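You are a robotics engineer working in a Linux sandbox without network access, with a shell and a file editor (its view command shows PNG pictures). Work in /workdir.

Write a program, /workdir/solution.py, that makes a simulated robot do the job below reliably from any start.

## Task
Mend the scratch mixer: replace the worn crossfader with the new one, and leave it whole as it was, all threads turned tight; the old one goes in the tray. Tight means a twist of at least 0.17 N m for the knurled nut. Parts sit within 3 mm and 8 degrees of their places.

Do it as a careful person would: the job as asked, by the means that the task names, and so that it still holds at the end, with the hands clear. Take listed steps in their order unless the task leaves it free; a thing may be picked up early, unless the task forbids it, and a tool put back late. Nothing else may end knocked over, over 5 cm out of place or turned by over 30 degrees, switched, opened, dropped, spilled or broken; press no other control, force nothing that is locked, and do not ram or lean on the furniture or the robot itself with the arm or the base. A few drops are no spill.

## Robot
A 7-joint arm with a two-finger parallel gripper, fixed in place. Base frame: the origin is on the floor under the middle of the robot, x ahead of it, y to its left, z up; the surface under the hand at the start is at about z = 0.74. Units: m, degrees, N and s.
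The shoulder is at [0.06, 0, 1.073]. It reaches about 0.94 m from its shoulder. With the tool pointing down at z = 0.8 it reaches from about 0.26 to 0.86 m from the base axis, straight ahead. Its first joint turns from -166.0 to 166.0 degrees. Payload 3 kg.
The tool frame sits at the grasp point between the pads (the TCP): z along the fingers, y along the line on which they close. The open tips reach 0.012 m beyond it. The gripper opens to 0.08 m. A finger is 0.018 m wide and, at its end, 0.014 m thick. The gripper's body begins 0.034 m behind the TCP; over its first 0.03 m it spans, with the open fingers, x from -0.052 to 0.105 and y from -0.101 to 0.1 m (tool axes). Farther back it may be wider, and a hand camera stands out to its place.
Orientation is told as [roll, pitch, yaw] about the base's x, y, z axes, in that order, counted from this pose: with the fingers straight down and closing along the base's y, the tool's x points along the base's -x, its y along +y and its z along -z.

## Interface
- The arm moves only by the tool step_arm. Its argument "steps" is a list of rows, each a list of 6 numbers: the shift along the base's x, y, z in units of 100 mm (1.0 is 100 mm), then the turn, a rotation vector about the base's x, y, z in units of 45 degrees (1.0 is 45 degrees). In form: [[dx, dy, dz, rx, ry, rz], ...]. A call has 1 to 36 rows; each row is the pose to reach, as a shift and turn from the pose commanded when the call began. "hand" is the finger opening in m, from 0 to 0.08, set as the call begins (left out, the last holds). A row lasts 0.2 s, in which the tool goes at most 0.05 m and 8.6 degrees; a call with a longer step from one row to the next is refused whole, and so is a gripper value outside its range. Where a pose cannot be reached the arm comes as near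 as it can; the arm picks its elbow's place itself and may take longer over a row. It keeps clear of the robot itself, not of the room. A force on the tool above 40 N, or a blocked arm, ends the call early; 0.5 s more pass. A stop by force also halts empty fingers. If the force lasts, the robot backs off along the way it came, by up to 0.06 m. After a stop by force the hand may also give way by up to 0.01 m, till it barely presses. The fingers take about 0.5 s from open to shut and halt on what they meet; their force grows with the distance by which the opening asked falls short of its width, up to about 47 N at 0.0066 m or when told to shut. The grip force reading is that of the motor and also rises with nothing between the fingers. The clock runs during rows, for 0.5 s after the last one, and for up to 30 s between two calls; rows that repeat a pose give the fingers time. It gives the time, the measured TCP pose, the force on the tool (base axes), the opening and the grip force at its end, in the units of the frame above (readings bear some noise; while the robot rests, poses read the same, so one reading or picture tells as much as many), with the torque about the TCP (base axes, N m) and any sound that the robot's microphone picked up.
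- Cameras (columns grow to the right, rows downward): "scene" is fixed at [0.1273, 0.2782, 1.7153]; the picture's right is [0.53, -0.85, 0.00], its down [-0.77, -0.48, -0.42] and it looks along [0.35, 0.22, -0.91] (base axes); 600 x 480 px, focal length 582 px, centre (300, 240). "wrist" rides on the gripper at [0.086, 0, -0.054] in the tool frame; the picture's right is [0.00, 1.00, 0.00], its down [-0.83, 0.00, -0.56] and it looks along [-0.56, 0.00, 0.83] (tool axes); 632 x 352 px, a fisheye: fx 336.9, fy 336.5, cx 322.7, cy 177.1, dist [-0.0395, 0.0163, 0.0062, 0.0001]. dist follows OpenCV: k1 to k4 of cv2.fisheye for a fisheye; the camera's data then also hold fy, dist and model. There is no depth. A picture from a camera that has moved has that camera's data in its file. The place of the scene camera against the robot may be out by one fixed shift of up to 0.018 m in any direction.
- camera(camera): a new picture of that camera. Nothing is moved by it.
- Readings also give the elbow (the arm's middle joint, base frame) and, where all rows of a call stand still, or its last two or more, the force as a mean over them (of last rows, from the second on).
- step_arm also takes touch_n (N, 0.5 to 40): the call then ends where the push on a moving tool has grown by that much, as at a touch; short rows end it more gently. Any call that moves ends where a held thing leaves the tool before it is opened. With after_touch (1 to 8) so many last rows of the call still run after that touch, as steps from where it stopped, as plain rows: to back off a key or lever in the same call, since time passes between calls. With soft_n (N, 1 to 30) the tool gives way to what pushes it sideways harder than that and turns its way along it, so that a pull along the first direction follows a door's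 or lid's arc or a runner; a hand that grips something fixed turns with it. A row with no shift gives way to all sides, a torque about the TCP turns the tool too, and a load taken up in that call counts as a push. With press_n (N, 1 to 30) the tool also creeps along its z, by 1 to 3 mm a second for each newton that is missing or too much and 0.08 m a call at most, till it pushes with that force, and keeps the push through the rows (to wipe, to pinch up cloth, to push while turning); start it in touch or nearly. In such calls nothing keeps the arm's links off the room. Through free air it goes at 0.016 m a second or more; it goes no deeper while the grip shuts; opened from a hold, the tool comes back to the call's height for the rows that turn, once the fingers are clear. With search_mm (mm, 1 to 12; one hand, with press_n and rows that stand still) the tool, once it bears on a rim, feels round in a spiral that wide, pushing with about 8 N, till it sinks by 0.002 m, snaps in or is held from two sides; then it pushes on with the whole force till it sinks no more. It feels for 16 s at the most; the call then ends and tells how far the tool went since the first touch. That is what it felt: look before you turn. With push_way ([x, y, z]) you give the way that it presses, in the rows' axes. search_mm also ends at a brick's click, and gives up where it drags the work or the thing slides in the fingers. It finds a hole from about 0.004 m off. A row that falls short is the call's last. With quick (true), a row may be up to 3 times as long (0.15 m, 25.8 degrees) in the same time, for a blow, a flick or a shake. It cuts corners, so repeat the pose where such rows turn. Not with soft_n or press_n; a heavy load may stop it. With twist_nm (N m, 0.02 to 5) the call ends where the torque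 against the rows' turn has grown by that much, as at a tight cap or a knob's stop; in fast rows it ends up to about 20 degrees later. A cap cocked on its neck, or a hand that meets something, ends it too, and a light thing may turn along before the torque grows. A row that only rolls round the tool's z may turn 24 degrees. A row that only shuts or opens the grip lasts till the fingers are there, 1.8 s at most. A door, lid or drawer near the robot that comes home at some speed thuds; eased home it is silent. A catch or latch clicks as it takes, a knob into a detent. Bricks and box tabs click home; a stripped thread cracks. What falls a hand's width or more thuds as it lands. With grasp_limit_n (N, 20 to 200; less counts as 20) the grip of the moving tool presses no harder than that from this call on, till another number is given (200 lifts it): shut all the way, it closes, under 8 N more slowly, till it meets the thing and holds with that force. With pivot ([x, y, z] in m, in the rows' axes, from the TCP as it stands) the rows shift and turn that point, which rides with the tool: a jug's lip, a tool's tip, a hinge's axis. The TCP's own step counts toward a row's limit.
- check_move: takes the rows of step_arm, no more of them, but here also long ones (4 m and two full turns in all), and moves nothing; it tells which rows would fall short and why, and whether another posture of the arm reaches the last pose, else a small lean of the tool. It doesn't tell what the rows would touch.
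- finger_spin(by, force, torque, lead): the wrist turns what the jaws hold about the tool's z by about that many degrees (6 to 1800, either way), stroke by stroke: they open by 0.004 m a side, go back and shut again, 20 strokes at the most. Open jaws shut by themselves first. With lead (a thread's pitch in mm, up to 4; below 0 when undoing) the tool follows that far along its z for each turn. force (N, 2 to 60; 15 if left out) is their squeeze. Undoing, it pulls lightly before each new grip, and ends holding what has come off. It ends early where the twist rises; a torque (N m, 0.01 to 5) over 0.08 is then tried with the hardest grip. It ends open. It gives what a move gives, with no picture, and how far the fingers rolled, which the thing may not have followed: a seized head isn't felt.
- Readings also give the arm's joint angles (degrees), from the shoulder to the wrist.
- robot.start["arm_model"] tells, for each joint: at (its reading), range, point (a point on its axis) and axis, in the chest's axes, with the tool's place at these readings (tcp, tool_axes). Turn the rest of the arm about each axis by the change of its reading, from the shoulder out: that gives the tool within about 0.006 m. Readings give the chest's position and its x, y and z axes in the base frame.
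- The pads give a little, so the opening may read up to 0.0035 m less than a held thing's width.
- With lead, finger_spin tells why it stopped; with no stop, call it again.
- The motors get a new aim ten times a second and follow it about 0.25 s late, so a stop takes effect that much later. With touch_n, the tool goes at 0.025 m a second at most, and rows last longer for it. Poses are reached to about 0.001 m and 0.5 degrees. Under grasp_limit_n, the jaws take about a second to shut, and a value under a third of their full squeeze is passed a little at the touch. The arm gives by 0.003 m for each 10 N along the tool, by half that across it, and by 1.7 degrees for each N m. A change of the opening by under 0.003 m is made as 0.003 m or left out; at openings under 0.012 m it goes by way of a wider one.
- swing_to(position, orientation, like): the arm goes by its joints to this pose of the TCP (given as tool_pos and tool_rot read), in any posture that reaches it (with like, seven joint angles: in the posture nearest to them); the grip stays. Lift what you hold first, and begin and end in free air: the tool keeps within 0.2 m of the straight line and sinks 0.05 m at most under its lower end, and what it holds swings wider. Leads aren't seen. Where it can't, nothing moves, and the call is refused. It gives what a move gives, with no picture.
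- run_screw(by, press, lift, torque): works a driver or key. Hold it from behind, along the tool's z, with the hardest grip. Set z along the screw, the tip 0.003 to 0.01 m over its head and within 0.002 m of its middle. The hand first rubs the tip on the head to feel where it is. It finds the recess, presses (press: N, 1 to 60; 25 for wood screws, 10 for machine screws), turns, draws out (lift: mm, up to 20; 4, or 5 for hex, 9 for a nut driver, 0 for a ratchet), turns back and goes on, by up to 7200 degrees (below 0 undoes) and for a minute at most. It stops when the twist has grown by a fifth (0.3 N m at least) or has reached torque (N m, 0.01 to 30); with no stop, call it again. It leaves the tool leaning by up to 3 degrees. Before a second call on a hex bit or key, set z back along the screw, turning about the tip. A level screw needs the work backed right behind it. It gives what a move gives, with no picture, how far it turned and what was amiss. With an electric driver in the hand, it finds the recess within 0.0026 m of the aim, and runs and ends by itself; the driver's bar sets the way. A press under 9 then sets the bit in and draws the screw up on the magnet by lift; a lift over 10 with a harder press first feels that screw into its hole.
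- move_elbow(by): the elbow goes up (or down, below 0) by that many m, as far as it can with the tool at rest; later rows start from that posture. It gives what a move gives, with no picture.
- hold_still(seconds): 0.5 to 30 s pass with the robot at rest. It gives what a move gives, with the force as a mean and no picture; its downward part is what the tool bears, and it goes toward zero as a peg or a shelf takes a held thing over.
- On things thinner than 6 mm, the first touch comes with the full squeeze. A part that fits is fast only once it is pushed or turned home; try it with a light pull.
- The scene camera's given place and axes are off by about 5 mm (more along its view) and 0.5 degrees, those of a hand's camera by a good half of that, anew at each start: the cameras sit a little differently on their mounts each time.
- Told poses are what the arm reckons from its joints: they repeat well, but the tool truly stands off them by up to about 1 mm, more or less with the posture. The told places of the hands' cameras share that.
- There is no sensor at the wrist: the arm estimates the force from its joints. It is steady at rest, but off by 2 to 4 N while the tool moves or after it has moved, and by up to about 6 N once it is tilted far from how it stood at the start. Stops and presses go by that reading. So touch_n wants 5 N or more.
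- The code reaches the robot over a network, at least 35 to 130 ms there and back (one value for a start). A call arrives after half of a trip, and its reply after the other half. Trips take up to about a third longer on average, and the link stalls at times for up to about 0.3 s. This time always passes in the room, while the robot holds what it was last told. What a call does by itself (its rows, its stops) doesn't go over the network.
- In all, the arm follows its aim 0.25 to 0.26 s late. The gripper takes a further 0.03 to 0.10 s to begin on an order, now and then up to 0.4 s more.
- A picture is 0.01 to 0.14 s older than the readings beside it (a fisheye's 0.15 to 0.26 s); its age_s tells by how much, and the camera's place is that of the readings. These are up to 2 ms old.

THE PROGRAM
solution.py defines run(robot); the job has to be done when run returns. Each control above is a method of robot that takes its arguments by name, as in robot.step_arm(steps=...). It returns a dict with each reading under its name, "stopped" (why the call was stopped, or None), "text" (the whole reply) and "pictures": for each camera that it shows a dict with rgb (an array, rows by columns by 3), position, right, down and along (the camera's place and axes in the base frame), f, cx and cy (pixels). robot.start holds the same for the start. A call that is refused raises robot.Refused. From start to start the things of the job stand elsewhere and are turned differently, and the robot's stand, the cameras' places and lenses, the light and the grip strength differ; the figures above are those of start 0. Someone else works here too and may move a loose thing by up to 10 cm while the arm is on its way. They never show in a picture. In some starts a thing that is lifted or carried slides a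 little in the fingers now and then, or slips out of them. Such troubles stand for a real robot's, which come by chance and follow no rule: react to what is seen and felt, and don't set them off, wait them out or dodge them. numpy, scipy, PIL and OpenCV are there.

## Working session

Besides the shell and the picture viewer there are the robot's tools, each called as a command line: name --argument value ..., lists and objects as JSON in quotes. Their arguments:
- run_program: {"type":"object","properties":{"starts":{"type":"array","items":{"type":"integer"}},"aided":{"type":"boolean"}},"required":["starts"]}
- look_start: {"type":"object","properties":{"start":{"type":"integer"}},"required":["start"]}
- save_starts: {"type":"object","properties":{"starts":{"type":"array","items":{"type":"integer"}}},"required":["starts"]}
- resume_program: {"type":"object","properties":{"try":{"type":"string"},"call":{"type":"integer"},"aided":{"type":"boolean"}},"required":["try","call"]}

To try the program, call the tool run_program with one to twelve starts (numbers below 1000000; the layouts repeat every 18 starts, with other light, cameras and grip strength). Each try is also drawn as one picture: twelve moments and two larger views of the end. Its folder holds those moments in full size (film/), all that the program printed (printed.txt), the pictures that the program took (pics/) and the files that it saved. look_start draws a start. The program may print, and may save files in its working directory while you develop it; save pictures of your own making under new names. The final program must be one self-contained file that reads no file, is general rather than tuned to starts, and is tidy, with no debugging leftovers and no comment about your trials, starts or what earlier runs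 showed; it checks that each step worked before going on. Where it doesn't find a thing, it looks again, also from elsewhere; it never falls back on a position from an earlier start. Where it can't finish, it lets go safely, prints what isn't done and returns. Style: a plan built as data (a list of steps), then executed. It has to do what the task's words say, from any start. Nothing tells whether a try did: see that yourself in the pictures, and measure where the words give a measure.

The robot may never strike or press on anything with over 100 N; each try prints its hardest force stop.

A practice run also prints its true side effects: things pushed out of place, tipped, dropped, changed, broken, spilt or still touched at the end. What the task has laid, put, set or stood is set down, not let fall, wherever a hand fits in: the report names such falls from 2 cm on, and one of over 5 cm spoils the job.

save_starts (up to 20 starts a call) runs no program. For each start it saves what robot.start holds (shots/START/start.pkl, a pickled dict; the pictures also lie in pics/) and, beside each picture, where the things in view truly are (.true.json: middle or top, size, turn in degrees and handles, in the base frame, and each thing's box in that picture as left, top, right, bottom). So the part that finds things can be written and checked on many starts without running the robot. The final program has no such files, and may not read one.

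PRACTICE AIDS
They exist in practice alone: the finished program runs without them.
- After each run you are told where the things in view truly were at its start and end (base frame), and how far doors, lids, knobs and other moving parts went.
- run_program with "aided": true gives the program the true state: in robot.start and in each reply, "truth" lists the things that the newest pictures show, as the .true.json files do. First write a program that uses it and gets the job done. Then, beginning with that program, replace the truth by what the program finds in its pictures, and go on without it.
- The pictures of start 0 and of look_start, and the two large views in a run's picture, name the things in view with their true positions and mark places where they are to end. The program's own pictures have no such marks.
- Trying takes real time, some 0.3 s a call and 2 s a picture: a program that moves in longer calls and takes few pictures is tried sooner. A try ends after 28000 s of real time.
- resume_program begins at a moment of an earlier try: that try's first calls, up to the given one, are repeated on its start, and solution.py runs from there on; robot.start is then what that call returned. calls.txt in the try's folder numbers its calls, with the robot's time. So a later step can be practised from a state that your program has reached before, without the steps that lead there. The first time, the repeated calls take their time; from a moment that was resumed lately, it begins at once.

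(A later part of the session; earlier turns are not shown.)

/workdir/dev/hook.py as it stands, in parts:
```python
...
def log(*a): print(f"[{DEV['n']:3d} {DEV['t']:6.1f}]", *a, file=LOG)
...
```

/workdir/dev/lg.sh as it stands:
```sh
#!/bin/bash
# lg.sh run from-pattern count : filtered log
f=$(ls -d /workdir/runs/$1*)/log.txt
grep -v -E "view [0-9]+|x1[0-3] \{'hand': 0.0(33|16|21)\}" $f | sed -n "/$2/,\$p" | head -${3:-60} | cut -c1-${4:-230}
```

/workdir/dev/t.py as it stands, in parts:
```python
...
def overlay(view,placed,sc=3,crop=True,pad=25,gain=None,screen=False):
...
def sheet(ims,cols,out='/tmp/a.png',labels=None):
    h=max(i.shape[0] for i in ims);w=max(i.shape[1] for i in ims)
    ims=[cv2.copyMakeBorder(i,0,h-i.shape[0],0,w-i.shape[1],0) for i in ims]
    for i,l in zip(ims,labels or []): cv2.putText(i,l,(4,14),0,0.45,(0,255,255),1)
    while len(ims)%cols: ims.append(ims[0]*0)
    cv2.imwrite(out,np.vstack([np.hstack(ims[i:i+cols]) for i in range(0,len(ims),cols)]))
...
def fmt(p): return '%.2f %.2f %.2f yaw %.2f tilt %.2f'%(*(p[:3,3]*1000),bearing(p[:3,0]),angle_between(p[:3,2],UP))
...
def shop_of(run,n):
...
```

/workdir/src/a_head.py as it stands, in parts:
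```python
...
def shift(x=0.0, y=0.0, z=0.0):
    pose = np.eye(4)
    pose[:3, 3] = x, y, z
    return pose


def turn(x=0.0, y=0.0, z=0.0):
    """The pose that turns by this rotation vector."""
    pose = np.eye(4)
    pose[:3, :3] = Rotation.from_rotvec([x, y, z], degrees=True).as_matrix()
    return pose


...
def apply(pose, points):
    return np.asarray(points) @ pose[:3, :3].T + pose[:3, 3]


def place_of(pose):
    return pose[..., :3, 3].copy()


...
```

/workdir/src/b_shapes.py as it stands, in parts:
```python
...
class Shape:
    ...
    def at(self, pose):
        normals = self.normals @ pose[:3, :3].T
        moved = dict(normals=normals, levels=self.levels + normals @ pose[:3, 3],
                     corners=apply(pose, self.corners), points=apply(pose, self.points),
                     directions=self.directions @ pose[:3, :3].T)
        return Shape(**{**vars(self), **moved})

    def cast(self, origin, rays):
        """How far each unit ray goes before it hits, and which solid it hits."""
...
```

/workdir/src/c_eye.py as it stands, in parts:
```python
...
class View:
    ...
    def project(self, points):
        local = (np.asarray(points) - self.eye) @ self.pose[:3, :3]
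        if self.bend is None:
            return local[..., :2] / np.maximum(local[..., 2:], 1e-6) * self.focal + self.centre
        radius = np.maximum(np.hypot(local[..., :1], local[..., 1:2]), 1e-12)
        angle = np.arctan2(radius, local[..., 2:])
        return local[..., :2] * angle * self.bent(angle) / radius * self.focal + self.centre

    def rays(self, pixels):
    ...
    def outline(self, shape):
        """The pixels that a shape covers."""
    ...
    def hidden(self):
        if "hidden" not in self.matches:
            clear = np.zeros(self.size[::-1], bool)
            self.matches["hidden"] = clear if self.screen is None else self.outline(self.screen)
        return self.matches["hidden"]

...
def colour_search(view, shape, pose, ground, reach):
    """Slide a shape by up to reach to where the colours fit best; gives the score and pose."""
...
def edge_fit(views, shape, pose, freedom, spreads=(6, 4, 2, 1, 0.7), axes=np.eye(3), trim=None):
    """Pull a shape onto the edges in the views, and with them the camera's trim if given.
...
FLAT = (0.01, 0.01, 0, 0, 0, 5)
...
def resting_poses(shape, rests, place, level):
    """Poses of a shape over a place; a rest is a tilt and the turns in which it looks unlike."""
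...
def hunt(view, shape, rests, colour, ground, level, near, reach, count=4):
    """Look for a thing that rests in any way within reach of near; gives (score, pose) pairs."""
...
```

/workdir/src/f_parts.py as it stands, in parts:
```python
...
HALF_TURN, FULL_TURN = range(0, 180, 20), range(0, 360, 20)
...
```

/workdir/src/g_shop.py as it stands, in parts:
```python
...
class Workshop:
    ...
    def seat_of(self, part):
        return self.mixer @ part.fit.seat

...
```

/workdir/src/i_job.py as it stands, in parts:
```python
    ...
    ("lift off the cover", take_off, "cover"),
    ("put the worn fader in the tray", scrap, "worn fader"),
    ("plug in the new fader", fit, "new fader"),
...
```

```bash
cd /workdir && dev/lg.sh 016_start4 "stand the new" 50 200;  dev/lg.sh 016_start4 "plug in" 400 260 | grep -v -E "\]    x[0-9]+  \["
```

```text
[ 79  141.7] ===== stand the new fader on its pins' end
[ 80  143.5]    x5  [480.1, 95.8, 864.7] [0.0, 0.0, 56.3] F [-0.9, 0.1, -0.8] gap 39.8 
[ 81  143.5] shows new fader True 0.68 (480.3 94.9 751.0 yaw 64.3 tilt 90.0) TRUE d=[0.4, -0.5, 0.0] yaw 64.0 tilt 90
[ 82  143.5] chose cost 0.04 (best 0.04) (486.6 91.8 766.0 yaw -115.7 tilt 180.0) wind 9
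[ 83  144.8]    x2 {'hand': 0.04} [486.2, 91.6, 821.6] [-0.1, 0.0, 64.6] F [-1.0, 1.4, 0.7] gap 39.8 
[ 84  144.8] shows new fader False 0.00 None False
[ 84  144.8] !!!!! SETBACK the new fader is no longer where it was
[ 85  145.8]    x1 {'hand': 0.0558} [486.1, 91.5, 820.6] [-0.1, 0.0, 64.6] F [-0.9, 1.1, 0.7] gap 55.7 
[ 86  147.2]    x4  [486.3, 92.0, 864.6] [-0.1, 0.0, 64.6] F [-0.9, 2.1, -0.5] gap 55.7 
[ 87  148.2]    x2  [480.6, 93.9, 864.5] [-0.1, 0.0, 55.9] F [-0.6, 0.5, -0.2] gap 55.7 
[ 88  148.2] shows new fader False 0.00 None False
[ 89  150.0]    x5  [454.9, 72.9, 939.8] [0.3, 0.2, 41.3] F [-0.7, 1.9, 0.4] gap 55.7 
[ 90  150.0] sightings new fader [('0.67', '(427.0 132.6 751.0 yaw 63.2 tilt 90.0)')]
[ 91  152.9]    x3  [427.1, 132.5, 865.3] [-0.1, 0.2, 62.3] F [-1.2, 2.7, -0.2] gap 55.7 
[ 92  152.9] shows new fader True 0.75 (427.7 133.0 751.0 yaw 62.6 tilt 90.0) TRUE d=[0.7, -0.7, 0.0] yaw 63.0 tilt 90
[ 93  152.9] chose cost 0.05 (best 0.05) (434.0 129.7 766.0 yaw -117.4 tilt 180.0) wind 1
[ 94  154.2]    x2 {'hand': 0.04} [433.8, 130.3, 821.3] [0.0, 0.0, 62.8] F [-1.0, 2.1, -0.2] gap 39.8 
[ 95  154.2] shows new fader True 0.76 (427.3 132.7 751.0 yaw 62.7 tilt 90.0) TRUE d=[0.3, -0.9, 0.0] yaw 63.0 tilt 90
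[ 96  155.4]    x2 {'hand': 0.04} [433.7, 129.4, 800.7] [0.0, 0.0, 62.8] F [-1.6, 1.9, 0.8] gap 39.8 
[ 97  157.4]    x7 {'touch_n': 7} [433.8, 129.3, 765.9] [0.0, 0.0, 62.8] F [-1.0, 1.9, 0.7] gap 39.8 
[ 98  158.4]    x1 {'hand': 0} [433.7, 129.3, 765.9] [0.0, 0.0, 62.8] F [-0.9, 1.9, 0.7] gap 13.2 
[ 99  160.1]    x5  [433.5, 129.5, 820.9] [0.0, 0.0, 62.8] F [-1.0, 2.2, -0.6] gap 13.2 
[100  160.1] chose cost 0.42 (best 0.42) (671.0 18.2 757.0 yaw 90.0 tilt 128.0) wind -137
[101  164.5]    x16  [670.9, 22.1, 820.7] [0.0, -0.1, -0.1] F [-2.4, 2.2, -1.2] gap 13.2 
[102  164.5] in hand new fader [0.87, 0.87] off [-0.1  0.  -0.1] [0. 0. 0.] TRUE d=[-1.0, -0.0, -0.2] yaw 0.0 tilt 90
[103  165.6]    x2  [670.8, 21.9, 791.1] [0.0, -0.1, -0.1] F [-1.1, 0.9, -1.5] gap 13.2 
[104  167.7]    x7 {'touch_n': 7} [671.4, 21.9, 765.3] [0.0, -0.1, -0.1] F [-1.4, 0.4, 1.4] gap 13.2 stopped in row 7: TOUCH
[105  168.8]    x1 {'hand': 0.04} [671.4, 21.8, 765.3] [0.0, -0.1, -0.1] F [-0.7, 0.4, 0.0] gap 40.0 
[106  170.4]    x5  [671.4, 22.3, 820.1] [0.0, -0.1, -0.1] F [-0.4, 0.9, 0.0] gap 40.0 
[107  172.2]    x6  [672.2, 28.9, 864.6] [0.0, 0.2, 47.7] F [-1.4, 1.0, 0.1] gap 40.0 
[108  172.2] shows new fader True 0.73 (671.9 28.7 751.0 yaw -0.2 tilt 90.0) TRUE d=[-0.2, -0.4, 0.0] yaw 0.0 tilt 90
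[110  176.5]    x16 {'hand': 0.08} [671.9, 18.0, 811.8] [0.2, 52.0, -90.2] F [-2.0, 2.3, 0.0] gap 79.9 
[111  176.5] shows new fader True 0.73 (672.8 28.5 751.0 yaw 0.0 tilt 90.0) TRUE d=[0.8, -0.6, 0.0] yaw 0.0 tilt 90
[112  177.7]    x2 {'hand': 0.08} [672.6, 17.6, 792.5] [0.2, 52.0, -90.1] F [-2.1, 2.1, 0.1] gap 79.9 
[113  179.9]    x8 {'touch_n': 7} [672.7, 17.5, 756.9] [0.1, 52.0, -89.7] F [-2.3, 3.6, -0.9] gap 79.9 
[114  181.4]    x1 {'hand': 0} [672.6, 17.6, 756.8] [0.1, 51.9, -89.7] F [-2.4, 3.6, -1.0] gap 73.5 
[115  183.0]    x5  [672.9, 17.6, 812.6] [0.0, 52.0, -89.7] F [-2.0, 2.9, -1.7] gap 73.5 
[116  183.0] chose cost 0.08 (best 0.08) (471.4 4.2 766.0 yaw 90.0 tilt 142.0) wind -136
[117  187.9]    x20  [471.8, -2.2, 865.4] [-0.2, -0.1, 44.8] F [-1.1, 1.0, -0.5] gap 73.5 
[118  187.9] in hand new fader [0.78, 0.77] off [-1.3 -0.6  1.8] [0.2 2.6 0. ] TRUE d=[0.4, 0.5, -0.1] yaw 135.0 tilt 41
[118  187.9] shows right nut True 0.83 (471.8 -1.8 740.0 yaw -100.0 tilt 0.2) TRUE d=[-0.2, -0.7, -0.5] yaw -100.0 tilt 0
[119  187.9] chose cost 0.08 (best 0.08) (471.8 4.2 766.0 yaw 90.0 tilt 142.0) wind -136
[120  195.0]    x19  [472.0, 6.7, 820.6] [0.2, -40.4, -89.7] F [0.1, 0.1, 1.0] gap 73.5 
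[121  195.0] in hand new fader [0.78, 0.78] off [-3.1  1.   3.5] [-0.1  2.5  0.1] TRUE d=[1.0, -2.4, 1.3] yaw 0.0 tilt 1
[122  196.2]    x2  [471.2, 9.7, 791.3] [-0.4, -40.5, -89.9] F [-0.6, -0.6, 1.9] gap 73.5 
[123  198.2]    x7 {'touch_n': 7} [471.2, 9.0, 767.3] [-0.3, -40.5, -89.9] F [-0.2, 0.0, 3.1] gap 73.5 stopped in row 7: TOUCH
[124  199.2]    x1 {'hand': 0.08} [471.2, 9.1, 767.3] [-0.3, -40.6, -89.9] F [-0.3, 0.7, 1.6] gap 79.9 
[125  200.8]    x5  [470.6, 9.3, 822.1] [-0.3, -40.5, -89.9] F [0.4, 0.9, 0.8] gap 79.9 
[126  204.1]    x13  [472.5, -2.4, 864.6] [0.0, 0.0, 44.8] F [-2.5, 1.5, -0.3] gap 79.9 
[127  204.1] shows new fader True 0.60 (471.1 0.5 755.0 yaw -0.1 tilt 0.1) TRUE d=[0.1, -0.5, 0.1] yaw 0.0 tilt 0
[197  335.8] ===== plug in the new fader
[199  338.8] shows new fader True 0.62 (471.1 0.5 755.0 yaw 0.0 tilt 0.1) TRUE d=[0.1, -0.5, 0.1] yaw 0.0 tilt 0
[200  338.8] chose cost 0.20 (best 0.20) (471.1 0.5 769.0 yaw 0.0 tilt 179.9) wind 135
[201  341.9]    x11 {'hand': 0.04} [471.2, -0.1, 823.7] [0.0, 0.0, 179.9] F [-0.5, 1.3, 0.6] gap 40.0 
[202  341.9] shows new fader True 0.80 (471.5 -0.2 755.0 yaw -0.1 tilt 0.1) TRUE d=[0.5, -1.2, 0.1] yaw 0.0 tilt 0
[203  343.1]    x2 {'hand': 0.04} [471.4, -0.2, 804.7] [0.0, 0.0, 179.9] F [0.2, 1.3, -0.5] gap 40.0 
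[204  345.3]    x8 {'touch_n': 7} [472.1, 0.1, 768.6] [0.0, 0.0, 179.9] F [-0.8, 1.6, -0.7] gap 40.0 
[205  346.3]    x1 {'hand': 0} [472.1, 0.1, 768.6] [0.0, 0.0, 179.9] F [-0.9, 1.5, -0.6] gap 21.3 
[208  351.4] in hand new fader [0.82, 0.82] off [-0.6  0.  -0.4] [0. 0. 0.] TRUE d=[-0.2, -0.7, 0.5] yaw -86.0 tilt 0
[208  351.4] mixer 0.84 (457.1 279.2 740.0 yaw -86.6 tilt 0.0) TRUE d=[0.0, -1.3, 0.5] yaw -87.0 tilt 0
[210  354.4]    x5 {'touch_n': 7} [457.0, 278.5, 814.2] [0.1, 0.0, 93.3] F [-0.1, 0.9, -1.1] gap 21.4 stopped in row 5: TOUCH
[211  360.8]    x5 {'press_n': 26, 'search_mm': 3} [456.8, 278.2, 808.1] [-0.3, -0.9, 93.2] F [-0.8, 1.7, 0.6] gap 21.6 the tool went since the first touch: [0.0, -0.0004, -0.0055] / heard: snap / stopped in row 5: it sank and bears again, or is held from two 
[212  362.4]    x5 {'press_n': 26} [456.8, 278.2, 808.0] [-0.3, -1.0, 93.2] F [-8.3, -3.7, 25.6] gap 21.6 
[213  363.9]    x1 {'hand': 0.04} [457.3, 279.1, 808.0] [-0.3, -1.0, 93.2] F [-1.2, 0.9, -0.3] gap 40.5 
[215  366.3]    x2 {'hand': 0.07} [457.4, 279.1, 854.9] [-0.1, 0.0, 93.2] F [-1.5, 0.4, -2.5] gap 70.6 
[216  366.3] mixer 0.86 (457.3 279.3 740.0 yaw -86.6 tilt 0.0) TRUE d=[0.2, -1.2, 0.5] yaw -87.0 tilt 0
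[216  366.3] standoff new fader 0.2 [0.85, 0.85, 0.85] TRUE d=[0.3, -0.7, 0.1] yaw -87.0 tilt 0
[216  366.3] ===== put the cover back
[218  369.9] shows cover True 0.79 (674.5 13.7 740.0 yaw -149.1 tilt 0.1) TRUE d=[0.6, -0.3, 0.0] yaw -149.0 tilt 0
[219  369.9] chose cost 0.01 (best 0.01) (674.6 13.7 755.0 yaw -149.1 tilt 179.9) wind -15
[220  372.9]    x7 {'hand': 0.06} [675.0, 14.0, 807.4] [0.0, 0.0, 31.0] F [-1.0, 1.0, -0.7] gap 60.5 
[221  372.9] shows cover True 0.84 (674.2 13.8 740.0 yaw -149.1 tilt 0.1) TRUE d=[0.2, -0.2, 0.0] yaw -149.0 tilt 0
[222  374.1]    x2 {'hand': 0.06} [674.2, 13.5, 789.1] [0.0, 0.0, 31.0] F [-1.4, 1.7, 0.2] gap 60.5 
[223  376.1]    x7 {'touch_n': 7} [674.4, 14.1, 754.1] [0.1, 0.1, 30.5] F [-1.1, 1.2, -0.9] gap 60.5 
[224  377.6]    x1 {'hand': 0} [674.2, 14.0, 753.9] [0.1, 0.1, 30.5] F [-0.9, 1.1, -0.8] gap 39.6 
[227  383.0] in hand cover [0.78, 0.78] off [ 0.1  0.  -1.1] [0. 0. 0.] TRUE d=[-0.4, -0.2, 0.9] yaw -87.0 tilt 0
[227  383.0] mixer 0.87 (456.9 279.5 740.0 yaw -86.6 tilt 0.0) TRUE d=[-0.2, -1.1, 0.5] yaw -87.0 tilt 0
[229  386.8]    x9 {'touch_n': 7} [456.6, 280.2, 810.0] [-0.1, 0.1, 93.1] F [-0.3, 1.6, 0.4] gap 39.5 stopped in row 9: TOUCH
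[230  388.4]    x5 {'press_n': 8} [457.4, 280.6, 809.7] [-0.1, -0.1, 93.5] F [-0.8, 2.0, 7.1] gap 39.5 
[231  390.2]    x1 {'hand': 0.06} [457.5, 280.5, 809.7] [-0.1, -0.1, 93.5] F [-0.2, 1.1, -0.5] gap 60.5 
[233  392.7]    x2 {'hand': 0.07} [456.0, 278.2, 862.5] [0.1, 0.2, 93.0] F [-0.5, 0.9, -1.4] gap 70.6 
[234  392.7] mixer 0.69 (457.4 279.8 740.0 yaw -86.6 tilt 0.0) TRUE d=[0.2, -0.7, 0.5] yaw -87.0 tilt 0
[234  392.7] standoff cover 0.1 [0.7, 0.7, 0.7] TRUE d=[0.4, -0.2, 0.0] yaw -86.0 tilt 0
[234  392.7] ===== do the left nut up tight
[236  394.9] shows left nut True 0.83 (470.5 79.1 740.0 yaw -124.6 tilt 0.1) TRUE d=[-0.5, -0.9, -0.5] yaw -126.0 tilt 0
[237  394.9] chose cost 0.01 (best 0.01) (470.4 79.1 755.0 yaw -124.6 tilt 179.9) wind 1
[238  396.2]    x2 {'hand': 0.04} [470.6, 79.0, 809.1] [-0.1, 0.0, 55.4] F [-0.9, 1.3, -1.0] gap 40.5 
[239  396.2] shows left nut True 0.84 (470.7 78.9 740.0 yaw -120.5 tilt 0.1) TRUE d=[-0.3, -1.1, -0.5] yaw -126.0 tilt 0
[240  397.4]    x2 {'hand': 0.04} [470.6, 78.8, 789.5] [-0.2, 0.0, 59.6] F [-0.2, 0.3, -1.0] gap 40.5 
[241  399.4]    x7 {'touch_n': 7} [470.8, 78.9, 754.9] [-0.2, 0.0, 59.5] F [-0.4, 1.1, -1.3] gap 40.5 
[242  400.4]    x1 {'hand': 0} [470.7, 78.9, 754.9] [-0.2, 0.0, 59.5] F [-0.5, 1.0, -1.4] gap 23.7 
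[245  405.2] in hand left nut [0.88, 0.88] off [ 0.   0.  -0.1] [0. 0. 0.] TRUE d=[0.1, -0.1, -0.4] yaw -91.0 tilt 1
[245  405.2] mixer 0.7 (457.4 279.6 740.0 yaw -86.6 tilt 0.0) TRUE d=[0.3, -0.8, 0.5] yaw -87.0 tilt 0
[247  408.0]    x5 {'touch_n': 7} [453.8, 330.8, 832.6] [0.1, 0.2, 93.7] F [-1.4, 1.2, 0.4] gap 23.7 stopped in row 5: TOUCH
[248  410.0]    x7 {'hand': 0.021} [453.9, 331.1, 832.6] [0.0, 0.2, -43.7] F [-4.9, 3.5, -2.0] gap 23.9 
[267  470.4]    x7 {'hand': 0.033} [454.3, 330.4, 826.4] [0.0, 0.2, 81.4] F [-0.4, 0.7, -0.3] gap 32.5 
[269  472.8]    x2 {'hand': 0.07} [454.3, 330.2, 867.3] [0.0, 0.1, 93.5] F [-0.9, 1.6, -1.5] gap 69.4 
[270  472.8] mixer 0.68 (456.5 279.7 740.0 yaw -86.7 tilt 0.0) TRUE d=[0.3, -0.9, 0.5] yaw -87.0 tilt 0
[271  474.0]    x2 {'hand': 0.04} [453.8, 331.1, 862.9] [0.0, 0.1, 93.5] F [-1.1, 1.8, -0.3] gap 39.5 
[272  476.0]    x7 {'touch_n': 7} [454.0, 330.9, 828.1] [0.0, 0.1, 93.0] F [-0.5, 1.6, 0.1] gap 39.5 
[273  477.0]    x1 {'hand': 0} [453.1, 330.8, 828.1] [0.0, 0.1, 92.9] F [-4.7, 0.8, 2.2] gap 23.7 
[274  488.3]    finger_spin {'by': 360, 'force': 25, 'torque': 0.26, 'lead': 0.8} [453.0, 330.5, 828.0] [0.3, -0.3, 86.6] F [-1.4, 1.2, 0.3] gap 37.8 fingers rolled: 2.0 / strokes: 2 / stopped: the twist at the wrist rose to the torque asked for
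[276  490.8]    x2 {'hand': 0.07} [453.3, 330.5, 867.9] [0.0, -0.1, 93.4] F [-0.6, 1.1, -0.7] gap 69.9 
[277  490.8] mixer 0.66 (456.7 279.7 740.0 yaw -86.6 tilt 0.0) TRUE d=[0.5, -0.8, 0.5] yaw -87.0 tilt 0
[277  490.8] standoff left nut 0.0 [0.72, 0.73, 0.73] TRUE d=[0.6, -0.4, 0.5] yaw -123.0 tilt 0
[277  490.8] ===== do the right nut up tight
[279  493.2] shows right nut True 0.81 (471.8 -3.8 740.0 yaw -103.8 tilt 0.2) TRUE d=[-0.2, -0.8, -0.5] yaw -100.0 tilt 0
[280  493.2] chose cost 0.02 (best 0.02) (471.7 -3.8 755.0 yaw -103.8 tilt 179.8) wind 32
[281  495.3]    x6 {'hand': 0.04} [472.0, -4.2, 809.7] [-0.1, 0.0, 76.4] F [-0.1, 0.8, 0.0] gap 39.8 
[282  495.3] shows right nut True 0.77 (471.9 -4.0 740.0 yaw -100.1 tilt 0.2) TRUE d=[-0.2, -1.0, -0.5] yaw -100.0 tilt 0
[283  496.5]    x2 {'hand': 0.04} [471.7, -2.9, 790.0] [-0.2, 0.0, 80.1] F [-0.2, 0.5, -0.6] gap 39.8 
[284  498.7]    x8 {'touch_n': 7} [471.8, -3.7, 755.2] [-0.2, 0.0, 80.1] F [-0.1, 1.6, -0.2] gap 39.8 
[285  499.7]    x1 {'hand': 0} [471.8, -3.8, 755.1] [-0.2, 0.0, 80.1] F [-0.1, 1.6, -0.2] gap 23.5 
[288  504.3] in hand right nut [0.83, 0.83] off [0.2 0.  0.1] [0. 0. 0.] TRUE d=[-0.5, -0.4, 0.0] yaw -87.0 tilt 0
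[288  504.3] mixer 0.75 (456.0 279.6 740.0 yaw -86.6 tilt 0.0) TRUE d=[-0.2, -1.0, 0.5] yaw -87.0 tilt 0
[290  507.1]    x5 {'touch_n': 7} [458.9, 228.9, 832.5] [-0.1, 0.1, 93.2] F [-1.1, 0.6, -0.8] gap 23.7 stopped in row 5: TOUCH
[291  509.3]    x8 {'hand': 0.021} [458.8, 229.2, 832.3] [-0.1, 0.0, -52.8] F [-0.9, 1.2, -0.1] gap 23.9 
[310  569.4]    x7 {'hand': 0.033} [459.1, 229.2, 826.6] [0.1, 0.0, 72.1] F [0.0, 1.1, -1.3] gap 33.3 
[312  572.4]    x5 {'hand': 0.07} [458.7, 228.8, 867.9] [0.1, 0.0, 93.7] F [-0.1, 0.6, -0.5] gap 70.3 
[313  572.4] mixer 0.71 (455.1 278.9 740.0 yaw -86.8 tilt 0.0) TRUE d=[-0.0, -0.9, 0.5] yaw -87.0 tilt 0
[314  573.6]    x2 {'hand': 0.04} [457.9, 227.9, 862.4] [0.0, 0.0, 93.1] F [-0.2, 0.9, 0.3] gap 40.3 
[315  575.6]    x7 {'touch_n': 7} [457.8, 227.7, 828.0] [0.1, 0.0, 93.1] F [-1.0, 0.6, 0.2] gap 40.3 
[316  576.6]    x1 {'hand': 0} [457.4, 227.7, 828.1] [0.2, 0.0, 93.0] F [-4.2, 0.1, 1.7] gap 23.7 
[317  587.6]    finger_spin {'by': 360, 'force': 25, 'torque': 0.26, 'lead': 0.8} [457.4, 227.5, 828.1] [0.6, -0.3, 88.2] F [-1.2, 1.3, -1.0] gap 36.8 fingers rolled: 2.0 / strokes: 2 / stopped: the twist at the wrist rose to the torque asked for
[319  590.0]    x2 {'hand': 0.07} [458.2, 228.1, 867.9] [0.2, 0.1, 92.8] F [-0.4, 1.5, -1.1] gap 69.9 
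[320  590.0] mixer 0.69 (454.8 278.7 740.0 yaw -86.7 tilt 0.0) TRUE d=[-0.3, -1.0, 0.5] yaw -87.0 tilt 0
[320  590.0] standoff right nut 0.1 [0.72, 0.72, 0.72] TRUE d=[-0.3, -1.2, 0.5] yaw -122.0 tilt 0
[320  590.0] ===== push the cap on
[322  592.0] shows cap True 0.70 (492.4 477.1 740.0 yaw 0.9 tilt 0.1) TRUE d=[0.4, -1.9, -0.5] yaw 0.0 tilt 0
[323  592.0] chose cost 0.07 (best 0.07) (492.4 477.1 754.0 yaw -89.1 tilt 179.9) wind 2
[324  593.5]    x3 {'hand': 0.036} [492.5, 477.2, 808.9] [0.0, 0.5, 90.8] F [-0.9, 0.4, -1.2] gap 35.8 
[325  593.5] shows cap True 0.75 (491.7 477.4 740.0 yaw 0.5 tilt 0.1) TRUE d=[-0.3, -1.5, -0.5] yaw 0.0 tilt 0
[326  594.7]    x2 {'hand': 0.036} [491.6, 477.5, 789.1] [0.0, -0.1, 90.5] F [-1.0, 0.3, -1.3] gap 35.8 
[327  596.9]    x8 {'touch_n': 7} [492.0, 477.6, 753.6] [0.0, -0.1, 90.5] F [-1.5, 1.2, -0.9] gap 35.8 
[328  597.9]    x1 {'hand': 0} [492.0, 477.6, 753.6] [0.0, -0.1, 90.5] F [-1.5, 1.1, -1.0] gap 14.6 
[331  602.5] in hand cap [0.81, 0.81] off [-1.5 -0.1  0.2] [0.3 0.2 0. ] TRUE d=[0.6, -0.5, -0.3] yaw -87.0 tilt 0
[331  602.5] mixer 0.79 (455.0 279.5 740.0 yaw -86.7 tilt 0.0) TRUE d=[-0.1, -0.1, 0.5] yaw -87.0 tilt 0
[333  605.5]    x5 {'touch_n': 7} [453.6, 279.3, 828.9] [0.3, -0.1, 3.3] F [-0.6, 0.2, 0.9] gap 14.6 stopped in row 5: TOUCH
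[334  607.1]    x5 {'press_n': 15} [454.1, 279.5, 828.8] [0.4, -0.2, 3.2] F [-4.4, -2.6, 16.1] gap 14.6 
[335  608.6]    x1 {'hand': 0.036} [454.1, 279.3, 828.8] [0.3, -0.1, 3.2] F [-0.1, 0.7, -0.5] gap 35.6 
[337  611.0]    x2 {'hand': 0.07} [454.7, 278.8, 863.1] [-0.5, -0.1, 3.7] F [0.3, 0.5, -1.2] gap 69.6 
[338  611.0] mixer 0.79 (455.2 279.5 740.0 yaw -86.7 tilt 0.0) TRUE d=[0.1, -0.1, 0.5] yaw -87.0 tilt 0
[338  611.0] standoff cap 0.5 [0.81, 0.81, 0.81] TRUE d=[0.2, -0.5, 0.5] yaw -87.0 tilt 0
[338  611.0] ===== take the hand away
```

```bash
cd /workdir && grep -h "shows worn" -B1 runs/016_start{0,1,2,4}/log.txt | grep -A1 view | grep -v '^--' | cut -c1-170 | awk 'NR<=4' ; for r in 0 1 2 4; do grep -m1 -B1 "shows worn" runs/016_start$r/log.txt | cut -c1-150; done
cat > /tmp/t2.py <<'EOF'
exec(open('/workdir/dev/t.py').read())
import re
ims=[];lab=[]
for r in (0,1,2,4):
    txt=open(f'runs/016_start{r}/log.txt').read(); n=int(re.findall(r'view (\d+)',txt[:txt.index('shows worn')])[-1])
    for k in (n,n+1):
        shop,v=shop_of(f'016_start{r}',k); p=shop.parts['worn fader']; rests=p.rests+[(turn(x=47),FULL_TURN)]
        t0=time.time(); f=sorted(hunt(v,p.shape,rests,'rust','yellow',.744,place_of(shop.parts['tray'].pose),.08),key=score_of,reverse=True)
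        print(r,k,[(round(s,2),fmt(q)) for s,q in f[:2]],round(time.time()-t0,1))
        if k==n:
            q=f[0][1] if f else p.pose; ims.append(overlay(v,p.shape.at(q),400,pad=50)); lab.append('%.2f'%colour_search(v,p.shape,q,'yellow',0)[0])
            uv=v.project(apply(q,(0,0,.014))).astype(int); print(v.tones[uv[1]-12:uv[1]+13:8,uv[0]-12:uv[0]+13:8].reshape(-1,3).round(2).tolist())
sheet(ims,4,labels=lab)
EOF
python3 /tmp/t2.py
```

```text
[186  312.5]    view 38 wrist
[186  312.5] shows worn fader False 0.14 (466.9 601.5 753.8 yaw -48.3 tilt 0.2) TRUE d=[10.0, 8.5, 4.9] yaw -55.0 tilt 47
[194  324.8]    view 42 wrist
[194  324.8] shows worn fader False 0.26 (472.5 194.4 749.8 yaw 90.1 tilt 0.0) TRUE d=[15.5, -398.6, 0.9] yaw -55.0 tilt 47
[186  312.5]    view 38 wrist
[186  312.5] shows worn fader False 0.14 (466.9 601.5 753.8 yaw -48.3 tilt 0.2) TRUE d=[10.0, 8.5, 4.9] yaw -55.0 tilt 47
[186  306.7]    view 38 wrist
[186  306.7] shows worn fader False 0.19 (516.5 656.6 758.5 yaw -129.9 tilt 12.0) TRUE d=[1.0, -7.8, 9.4] yaw -120.0 tilt 47
[186  314.6]    view 38 wrist
[186  314.6] shows worn fader False 0.16 (572.1 610.8 755.4 yaw -63.2 tilt 11.7) TRUE d=[-1.4, -4.6, 6.3] yaw -59.0 tilt 47
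[197  335.8]    view 42 wrist
[197  335.8] shows worn fader True 0.50 (646.0 491.7 754.5 yaw -104.9 tilt 1.8) TRUE d=[-0.1, -0.5, 0.5] yaw -105.0 tilt 0
0 38 [(0.19, '465.36 652.52 755.00 yaw 167.24 tilt 90.00'), (0.17, '457.45 570.57 755.00 yaw 172.63 tilt 90.00')] 0.5
[[-0.1899999976158142, 0.3100000023841858, 1.2899999618530273], [-0.1899999976158142, 0.3100000023841858, 1.2999999523162842], [-0.25, 0.33000001311302185, 1.350000023841858], [-0.23999999463558197, 0.30000001192092896, 1.2899999618530273], [-0.1899999976158142, 0.25, 1.1799999475479126], [-0.2199999988079071, 0.28999999165534973, 1.25], [-0.25, 0.28999999165534973, 1.2699999809265137], [-0.30000001192092896, 0.28999999165534973, 1.2699999809265137], [-0.9200000166893005, -0.10999999940395355, 0.029999999329447746], [-0.9399999976158142, -0.09000000357627869, 0.07000000029802322], [-0.550000011920929, -0.07000000029802322, 0.18000000715255737], [-0.2199999988079071, 0.14000000059604645, 0.9100000262260437], [-0.8500000238418579, -0.10000000149011612, -0.0], [-0.8500000238418579, -0.10999999940395355, -0.03999999910593033], [-0.5199999809265137, -0.10000000149011612, 0.07000000029802322], [-0.41999998688697815, 0.23000000417232513, 1.159999966621399]]
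0 39 [(0.15, '477.41 590.98 755.00 yaw -74.70 tilt 90.00')] 0.3
1 38 [(0.39, '519.85 660.30 752.00 yaw -120.32 tilt 47.00'), (0.17, '526.46 723.32 752.00 yaw -166.35 tilt 47.00')] 0.5
[[-0.9399999976158142, -0.10000000149011612, 0.49000000953674316], [-0.8399999737739563, -0.09000000357627869, 0.6200000047683716], [-0.7400000095367432, -0.07000000029802322, 0.6600000262260437], [-0.9900000095367432, -0.07000000029802322, 0.6200000047683716], [-0.8899999856948853, -0.09000000357627869, 0.5600000023841858], [-0.8199999928474426, -0.09000000357627869, 0.6000000238418579], [-1.0, -0.10000000149011612, 0.5099999904632568], [-0.800000011920929, -0.03999999910593033, 0.6600000262260437], [-0.7699999809265137, -0.07999999821186066, 0.6000000238418579], [-0.8399999737739563, -0.11999999731779099, 0.4399999976158142], [-0.6600000262260437, -0.10999999940395355, 0.1599999964237213], [-0.8899999856948853, 0.07999999821186066, 0.8299999833106995], [-0.6600000262260437, -0.05999999865889549, 0.5799999833106995], [-0.7400000095367432, -0.05000000074505806, 0.6000000238418579], [-0.3700000047683716, -0.10999999940395355, 0.10999999940395355], [-0.3799999952316284, -0.07999999821186066, 0.23000000417232513]]
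1 39 [(0.41, '519.92 661.24 752.00 yaw -120.07 tilt 47.00')] 0.2
2 38 [(0.19, '599.04 671.26 755.00 yaw 179.34 tilt 90.00'), (0.17, '545.15 619.33 752.00 yaw 61.95 tilt 47.00')] 0.5
[[-0.25999999046325684, 0.30000001192092896, 1.2899999618530273], [-0.23000000417232513, 0.3199999928474426, 1.309999942779541], [-0.2199999988079071, 0.3100000023841858, 1.2999999523162842], [-0.2199999988079071, 0.33000001311302185, 1.3300000429153442], [-0.1599999964237213, 0.20000000298023224, 1.0499999523162842], [-0.17000000178813934, 0.23999999463558197, 1.1399999856948853], [-0.20000000298023224, 0.27000001072883606, 1.2100000381469727], [-0.23000000417232513, 0.3100000023841858, 1.2899999618530273], [-0.47999998927116394, 0.10000000149011612, 0.7200000286102295], [-0.4099999964237213, 0.12999999523162842, 0.8500000238418579], [-0.3499999940395355, 0.17000000178813934, 0.9700000286102295], [-0.27000001072883606, 0.18000000715255737, 1.0199999809265137], [-0.800000011920929, -0.10999999940395355, 0.009999999776482582], [-0.7900000214576721, -0.09000000357627869, -0.0], [-0.8199999928474426, -0.10000000149011612, -0.0], [-0.8199999928474426, -0.10000000149011612, -0.0]]
2 39 [(0.17, '545.37 635.41 755.00 yaw 56.13 tilt 90.00')] 0.2
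4 42 [(0.52, '645.92 491.30 753.80 yaw 74.92 tilt 0.00')] 0.2
[[-0.6399999856948853, -0.05999999865889549, 0.6200000047683716], [-0.7200000286102295, -0.10000000149011612, 0.5], [-0.8199999928474426, -0.09000000357627869, 0.4300000071525574], [-0.699999988079071, -0.09000000357627869, 0.6200000047683716], [-0.75, -0.07999999821186066, 0.5799999833106995], [-0.9100000262260437, -0.10000000149011612, 0.4699999988079071], [-0.9399999976158142, -0.10000000149011612, 0.41999998688697815], [-0.800000011920929, -0.07000000029802322, 0.6000000238418579], [-0.8700000047683716, -0.10000000149011612, 0.5400000214576721], [-1.090000033378601, -0.10000000149011612, 0.4699999988079071], [-0.9900000095367432, -0.10999999940395355, 0.44999998807907104], [-0.8700000047683716, -0.09000000357627869, 0.5600000023841858], [-0.8299999833106995, -0.10000000149011612, 0.5400000214576721], [-0.7900000214576721, -0.09000000357627869, 0.36000001430511475], [-0.9599999785423279, -0.10000000149011612, 0.4699999988079071], [-0.8299999833106995, -0.09000000357627869, 0.5600000023841858]]
4 43 [] 0.0
```

View /tmp/a.png

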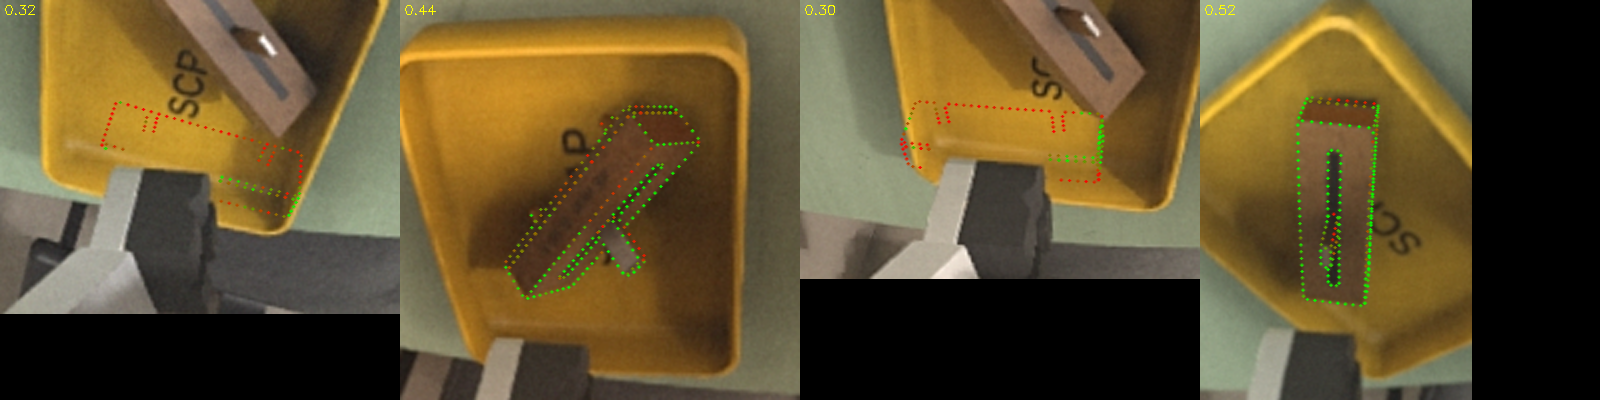

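```bash
cd /workdir && cat > /tmp/t2.py <<'EOF'
exec(open('/workdir/dev/t.py').read())
import re
ims=[];lab=[]
def tones_on(v,shape,pose,solid):
    pl=shape.at(pose); m=v.outline(pl)&~v.hidden(); m=ndimage.binary_erosion(m,iterations=2); px=np.argwhere(m)[::3,::-1]
    d,s=pl.cast(v.eye,v.rays(px)); ok=np.isfinite(d)&(s==solid); t=v.tones[px[ok,1],px[ok,0]]
    return np.percentile(t,[15,50,85],axis=0).T.round(2).astype(float).round(2).tolist() if len(t) else None
for r,c,yaw in ((0,(.457,.593),-55),(1,(.514,.663),-120),(2,(.572,.614),-59)):
    for k in (38,39,40):
        shop,v=shop_of(f'016_start{r}',k); p=shop.parts['worn fader']
        g=resting_poses(p.shape,[(turn(x=47),[yaw,yaw+180])],c,.744); best=max([edge_fit([v],p.shape,shift(dx,dy)@q,FLAT) for q in g for dx in(-.004,0,.004) for dy in (-.004,0,.004)],key=lambda f:f[1])
        print(r,k,round(best[1],2),fmt(best[0]),tones_on(v,p.shape,best[0],1))
        if k<40: ims.append(overlay(v,p.shape.at(best[0]),300,pad=30))
for r in (0,1,2,4):
    txt=open(f'runs/016_start{r}/log.txt').read(); n=int(re.findall(r'view (\d+)',txt[:txt.index('standoff worn')])[-1])
    shop,v=shop_of(f'016_start{r}',n); p=shop.parts['worn fader']; print('seated',r,tones_on(v,p.shape,shop.seat_of(p),1))
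sheet(ims,6)
EOF
python3 /tmp/t2.py
```

```text
0 38 0.71 463.18 598.39 752.00 yaw -54.61 tilt 47.00 [[-0.54, -0.18, -0.05], [-0.15, -0.14, -0.04], [0.21, 0.27, 0.67]]
0 39 0.73 463.52 596.99 752.00 yaw -54.61 tilt 47.00 [[-0.77, -0.32, -0.21], [-0.14, -0.13, -0.05], [0.29, 0.34, 0.65]]
0 40 0.68 463.76 596.97 752.00 yaw -55.02 tilt 47.00 [[-0.86, -0.71, -0.41], [-0.11, -0.09, -0.08], [0.48, 0.54, 0.61]]
1 38 0.59 519.85 660.30 752.00 yaw -120.34 tilt 47.00 [[-0.92, -0.79, -0.66], [-0.1, -0.08, -0.06], [0.54, 0.61, 0.7]]
1 39 0.64 519.92 661.24 752.00 yaw -120.09 tilt 47.00 [[-0.94, -0.82, -0.68], [-0.1, -0.09, -0.07], [0.51, 0.58, 0.67]]
1 40 0.59 520.84 659.00 752.00 yaw -120.25 tilt 47.00 [[-0.9, -0.84, -0.76], [-0.11, -0.09, -0.06], [0.48, 0.55, 0.63]]
2 38 0.74 579.57 617.61 752.00 yaw -59.80 tilt 47.00 [[-0.48, -0.17, -0.03], [-0.14, -0.13, -0.04], [0.24, 0.31, 0.64]]
2 39 0.63 579.10 616.69 752.00 yaw -59.49 tilt 47.00 [[-0.46, -0.12, -0.04], [-0.14, -0.13, -0.06], [0.19, 0.26, 0.56]]
2 40 0.76 579.10 617.34 752.00 yaw -59.71 tilt 47.00 [[-0.87, -0.49, -0.37], [-0.11, -0.09, -0.05], [0.46, 0.52, 0.68]]
seated 0 [[-0.74, -0.53, -0.43], [-0.1, -0.08, -0.07], [0.5, 0.61, 0.64]]
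seated 1 [[-0.82, -0.65, -0.43], [-0.11, -0.08, -0.07], [0.49, 0.6, 0.64]]
seated 2 [[-0.72, -0.53, -0.47], [-0.1, -0.08, -0.07], [0.48, 0.6, 0.62]]
seated 4 [[-0.8, -0.61, -0.37], [-0.1, -0.08, -0.07], [0.49, 0.59, 0.62]]
```

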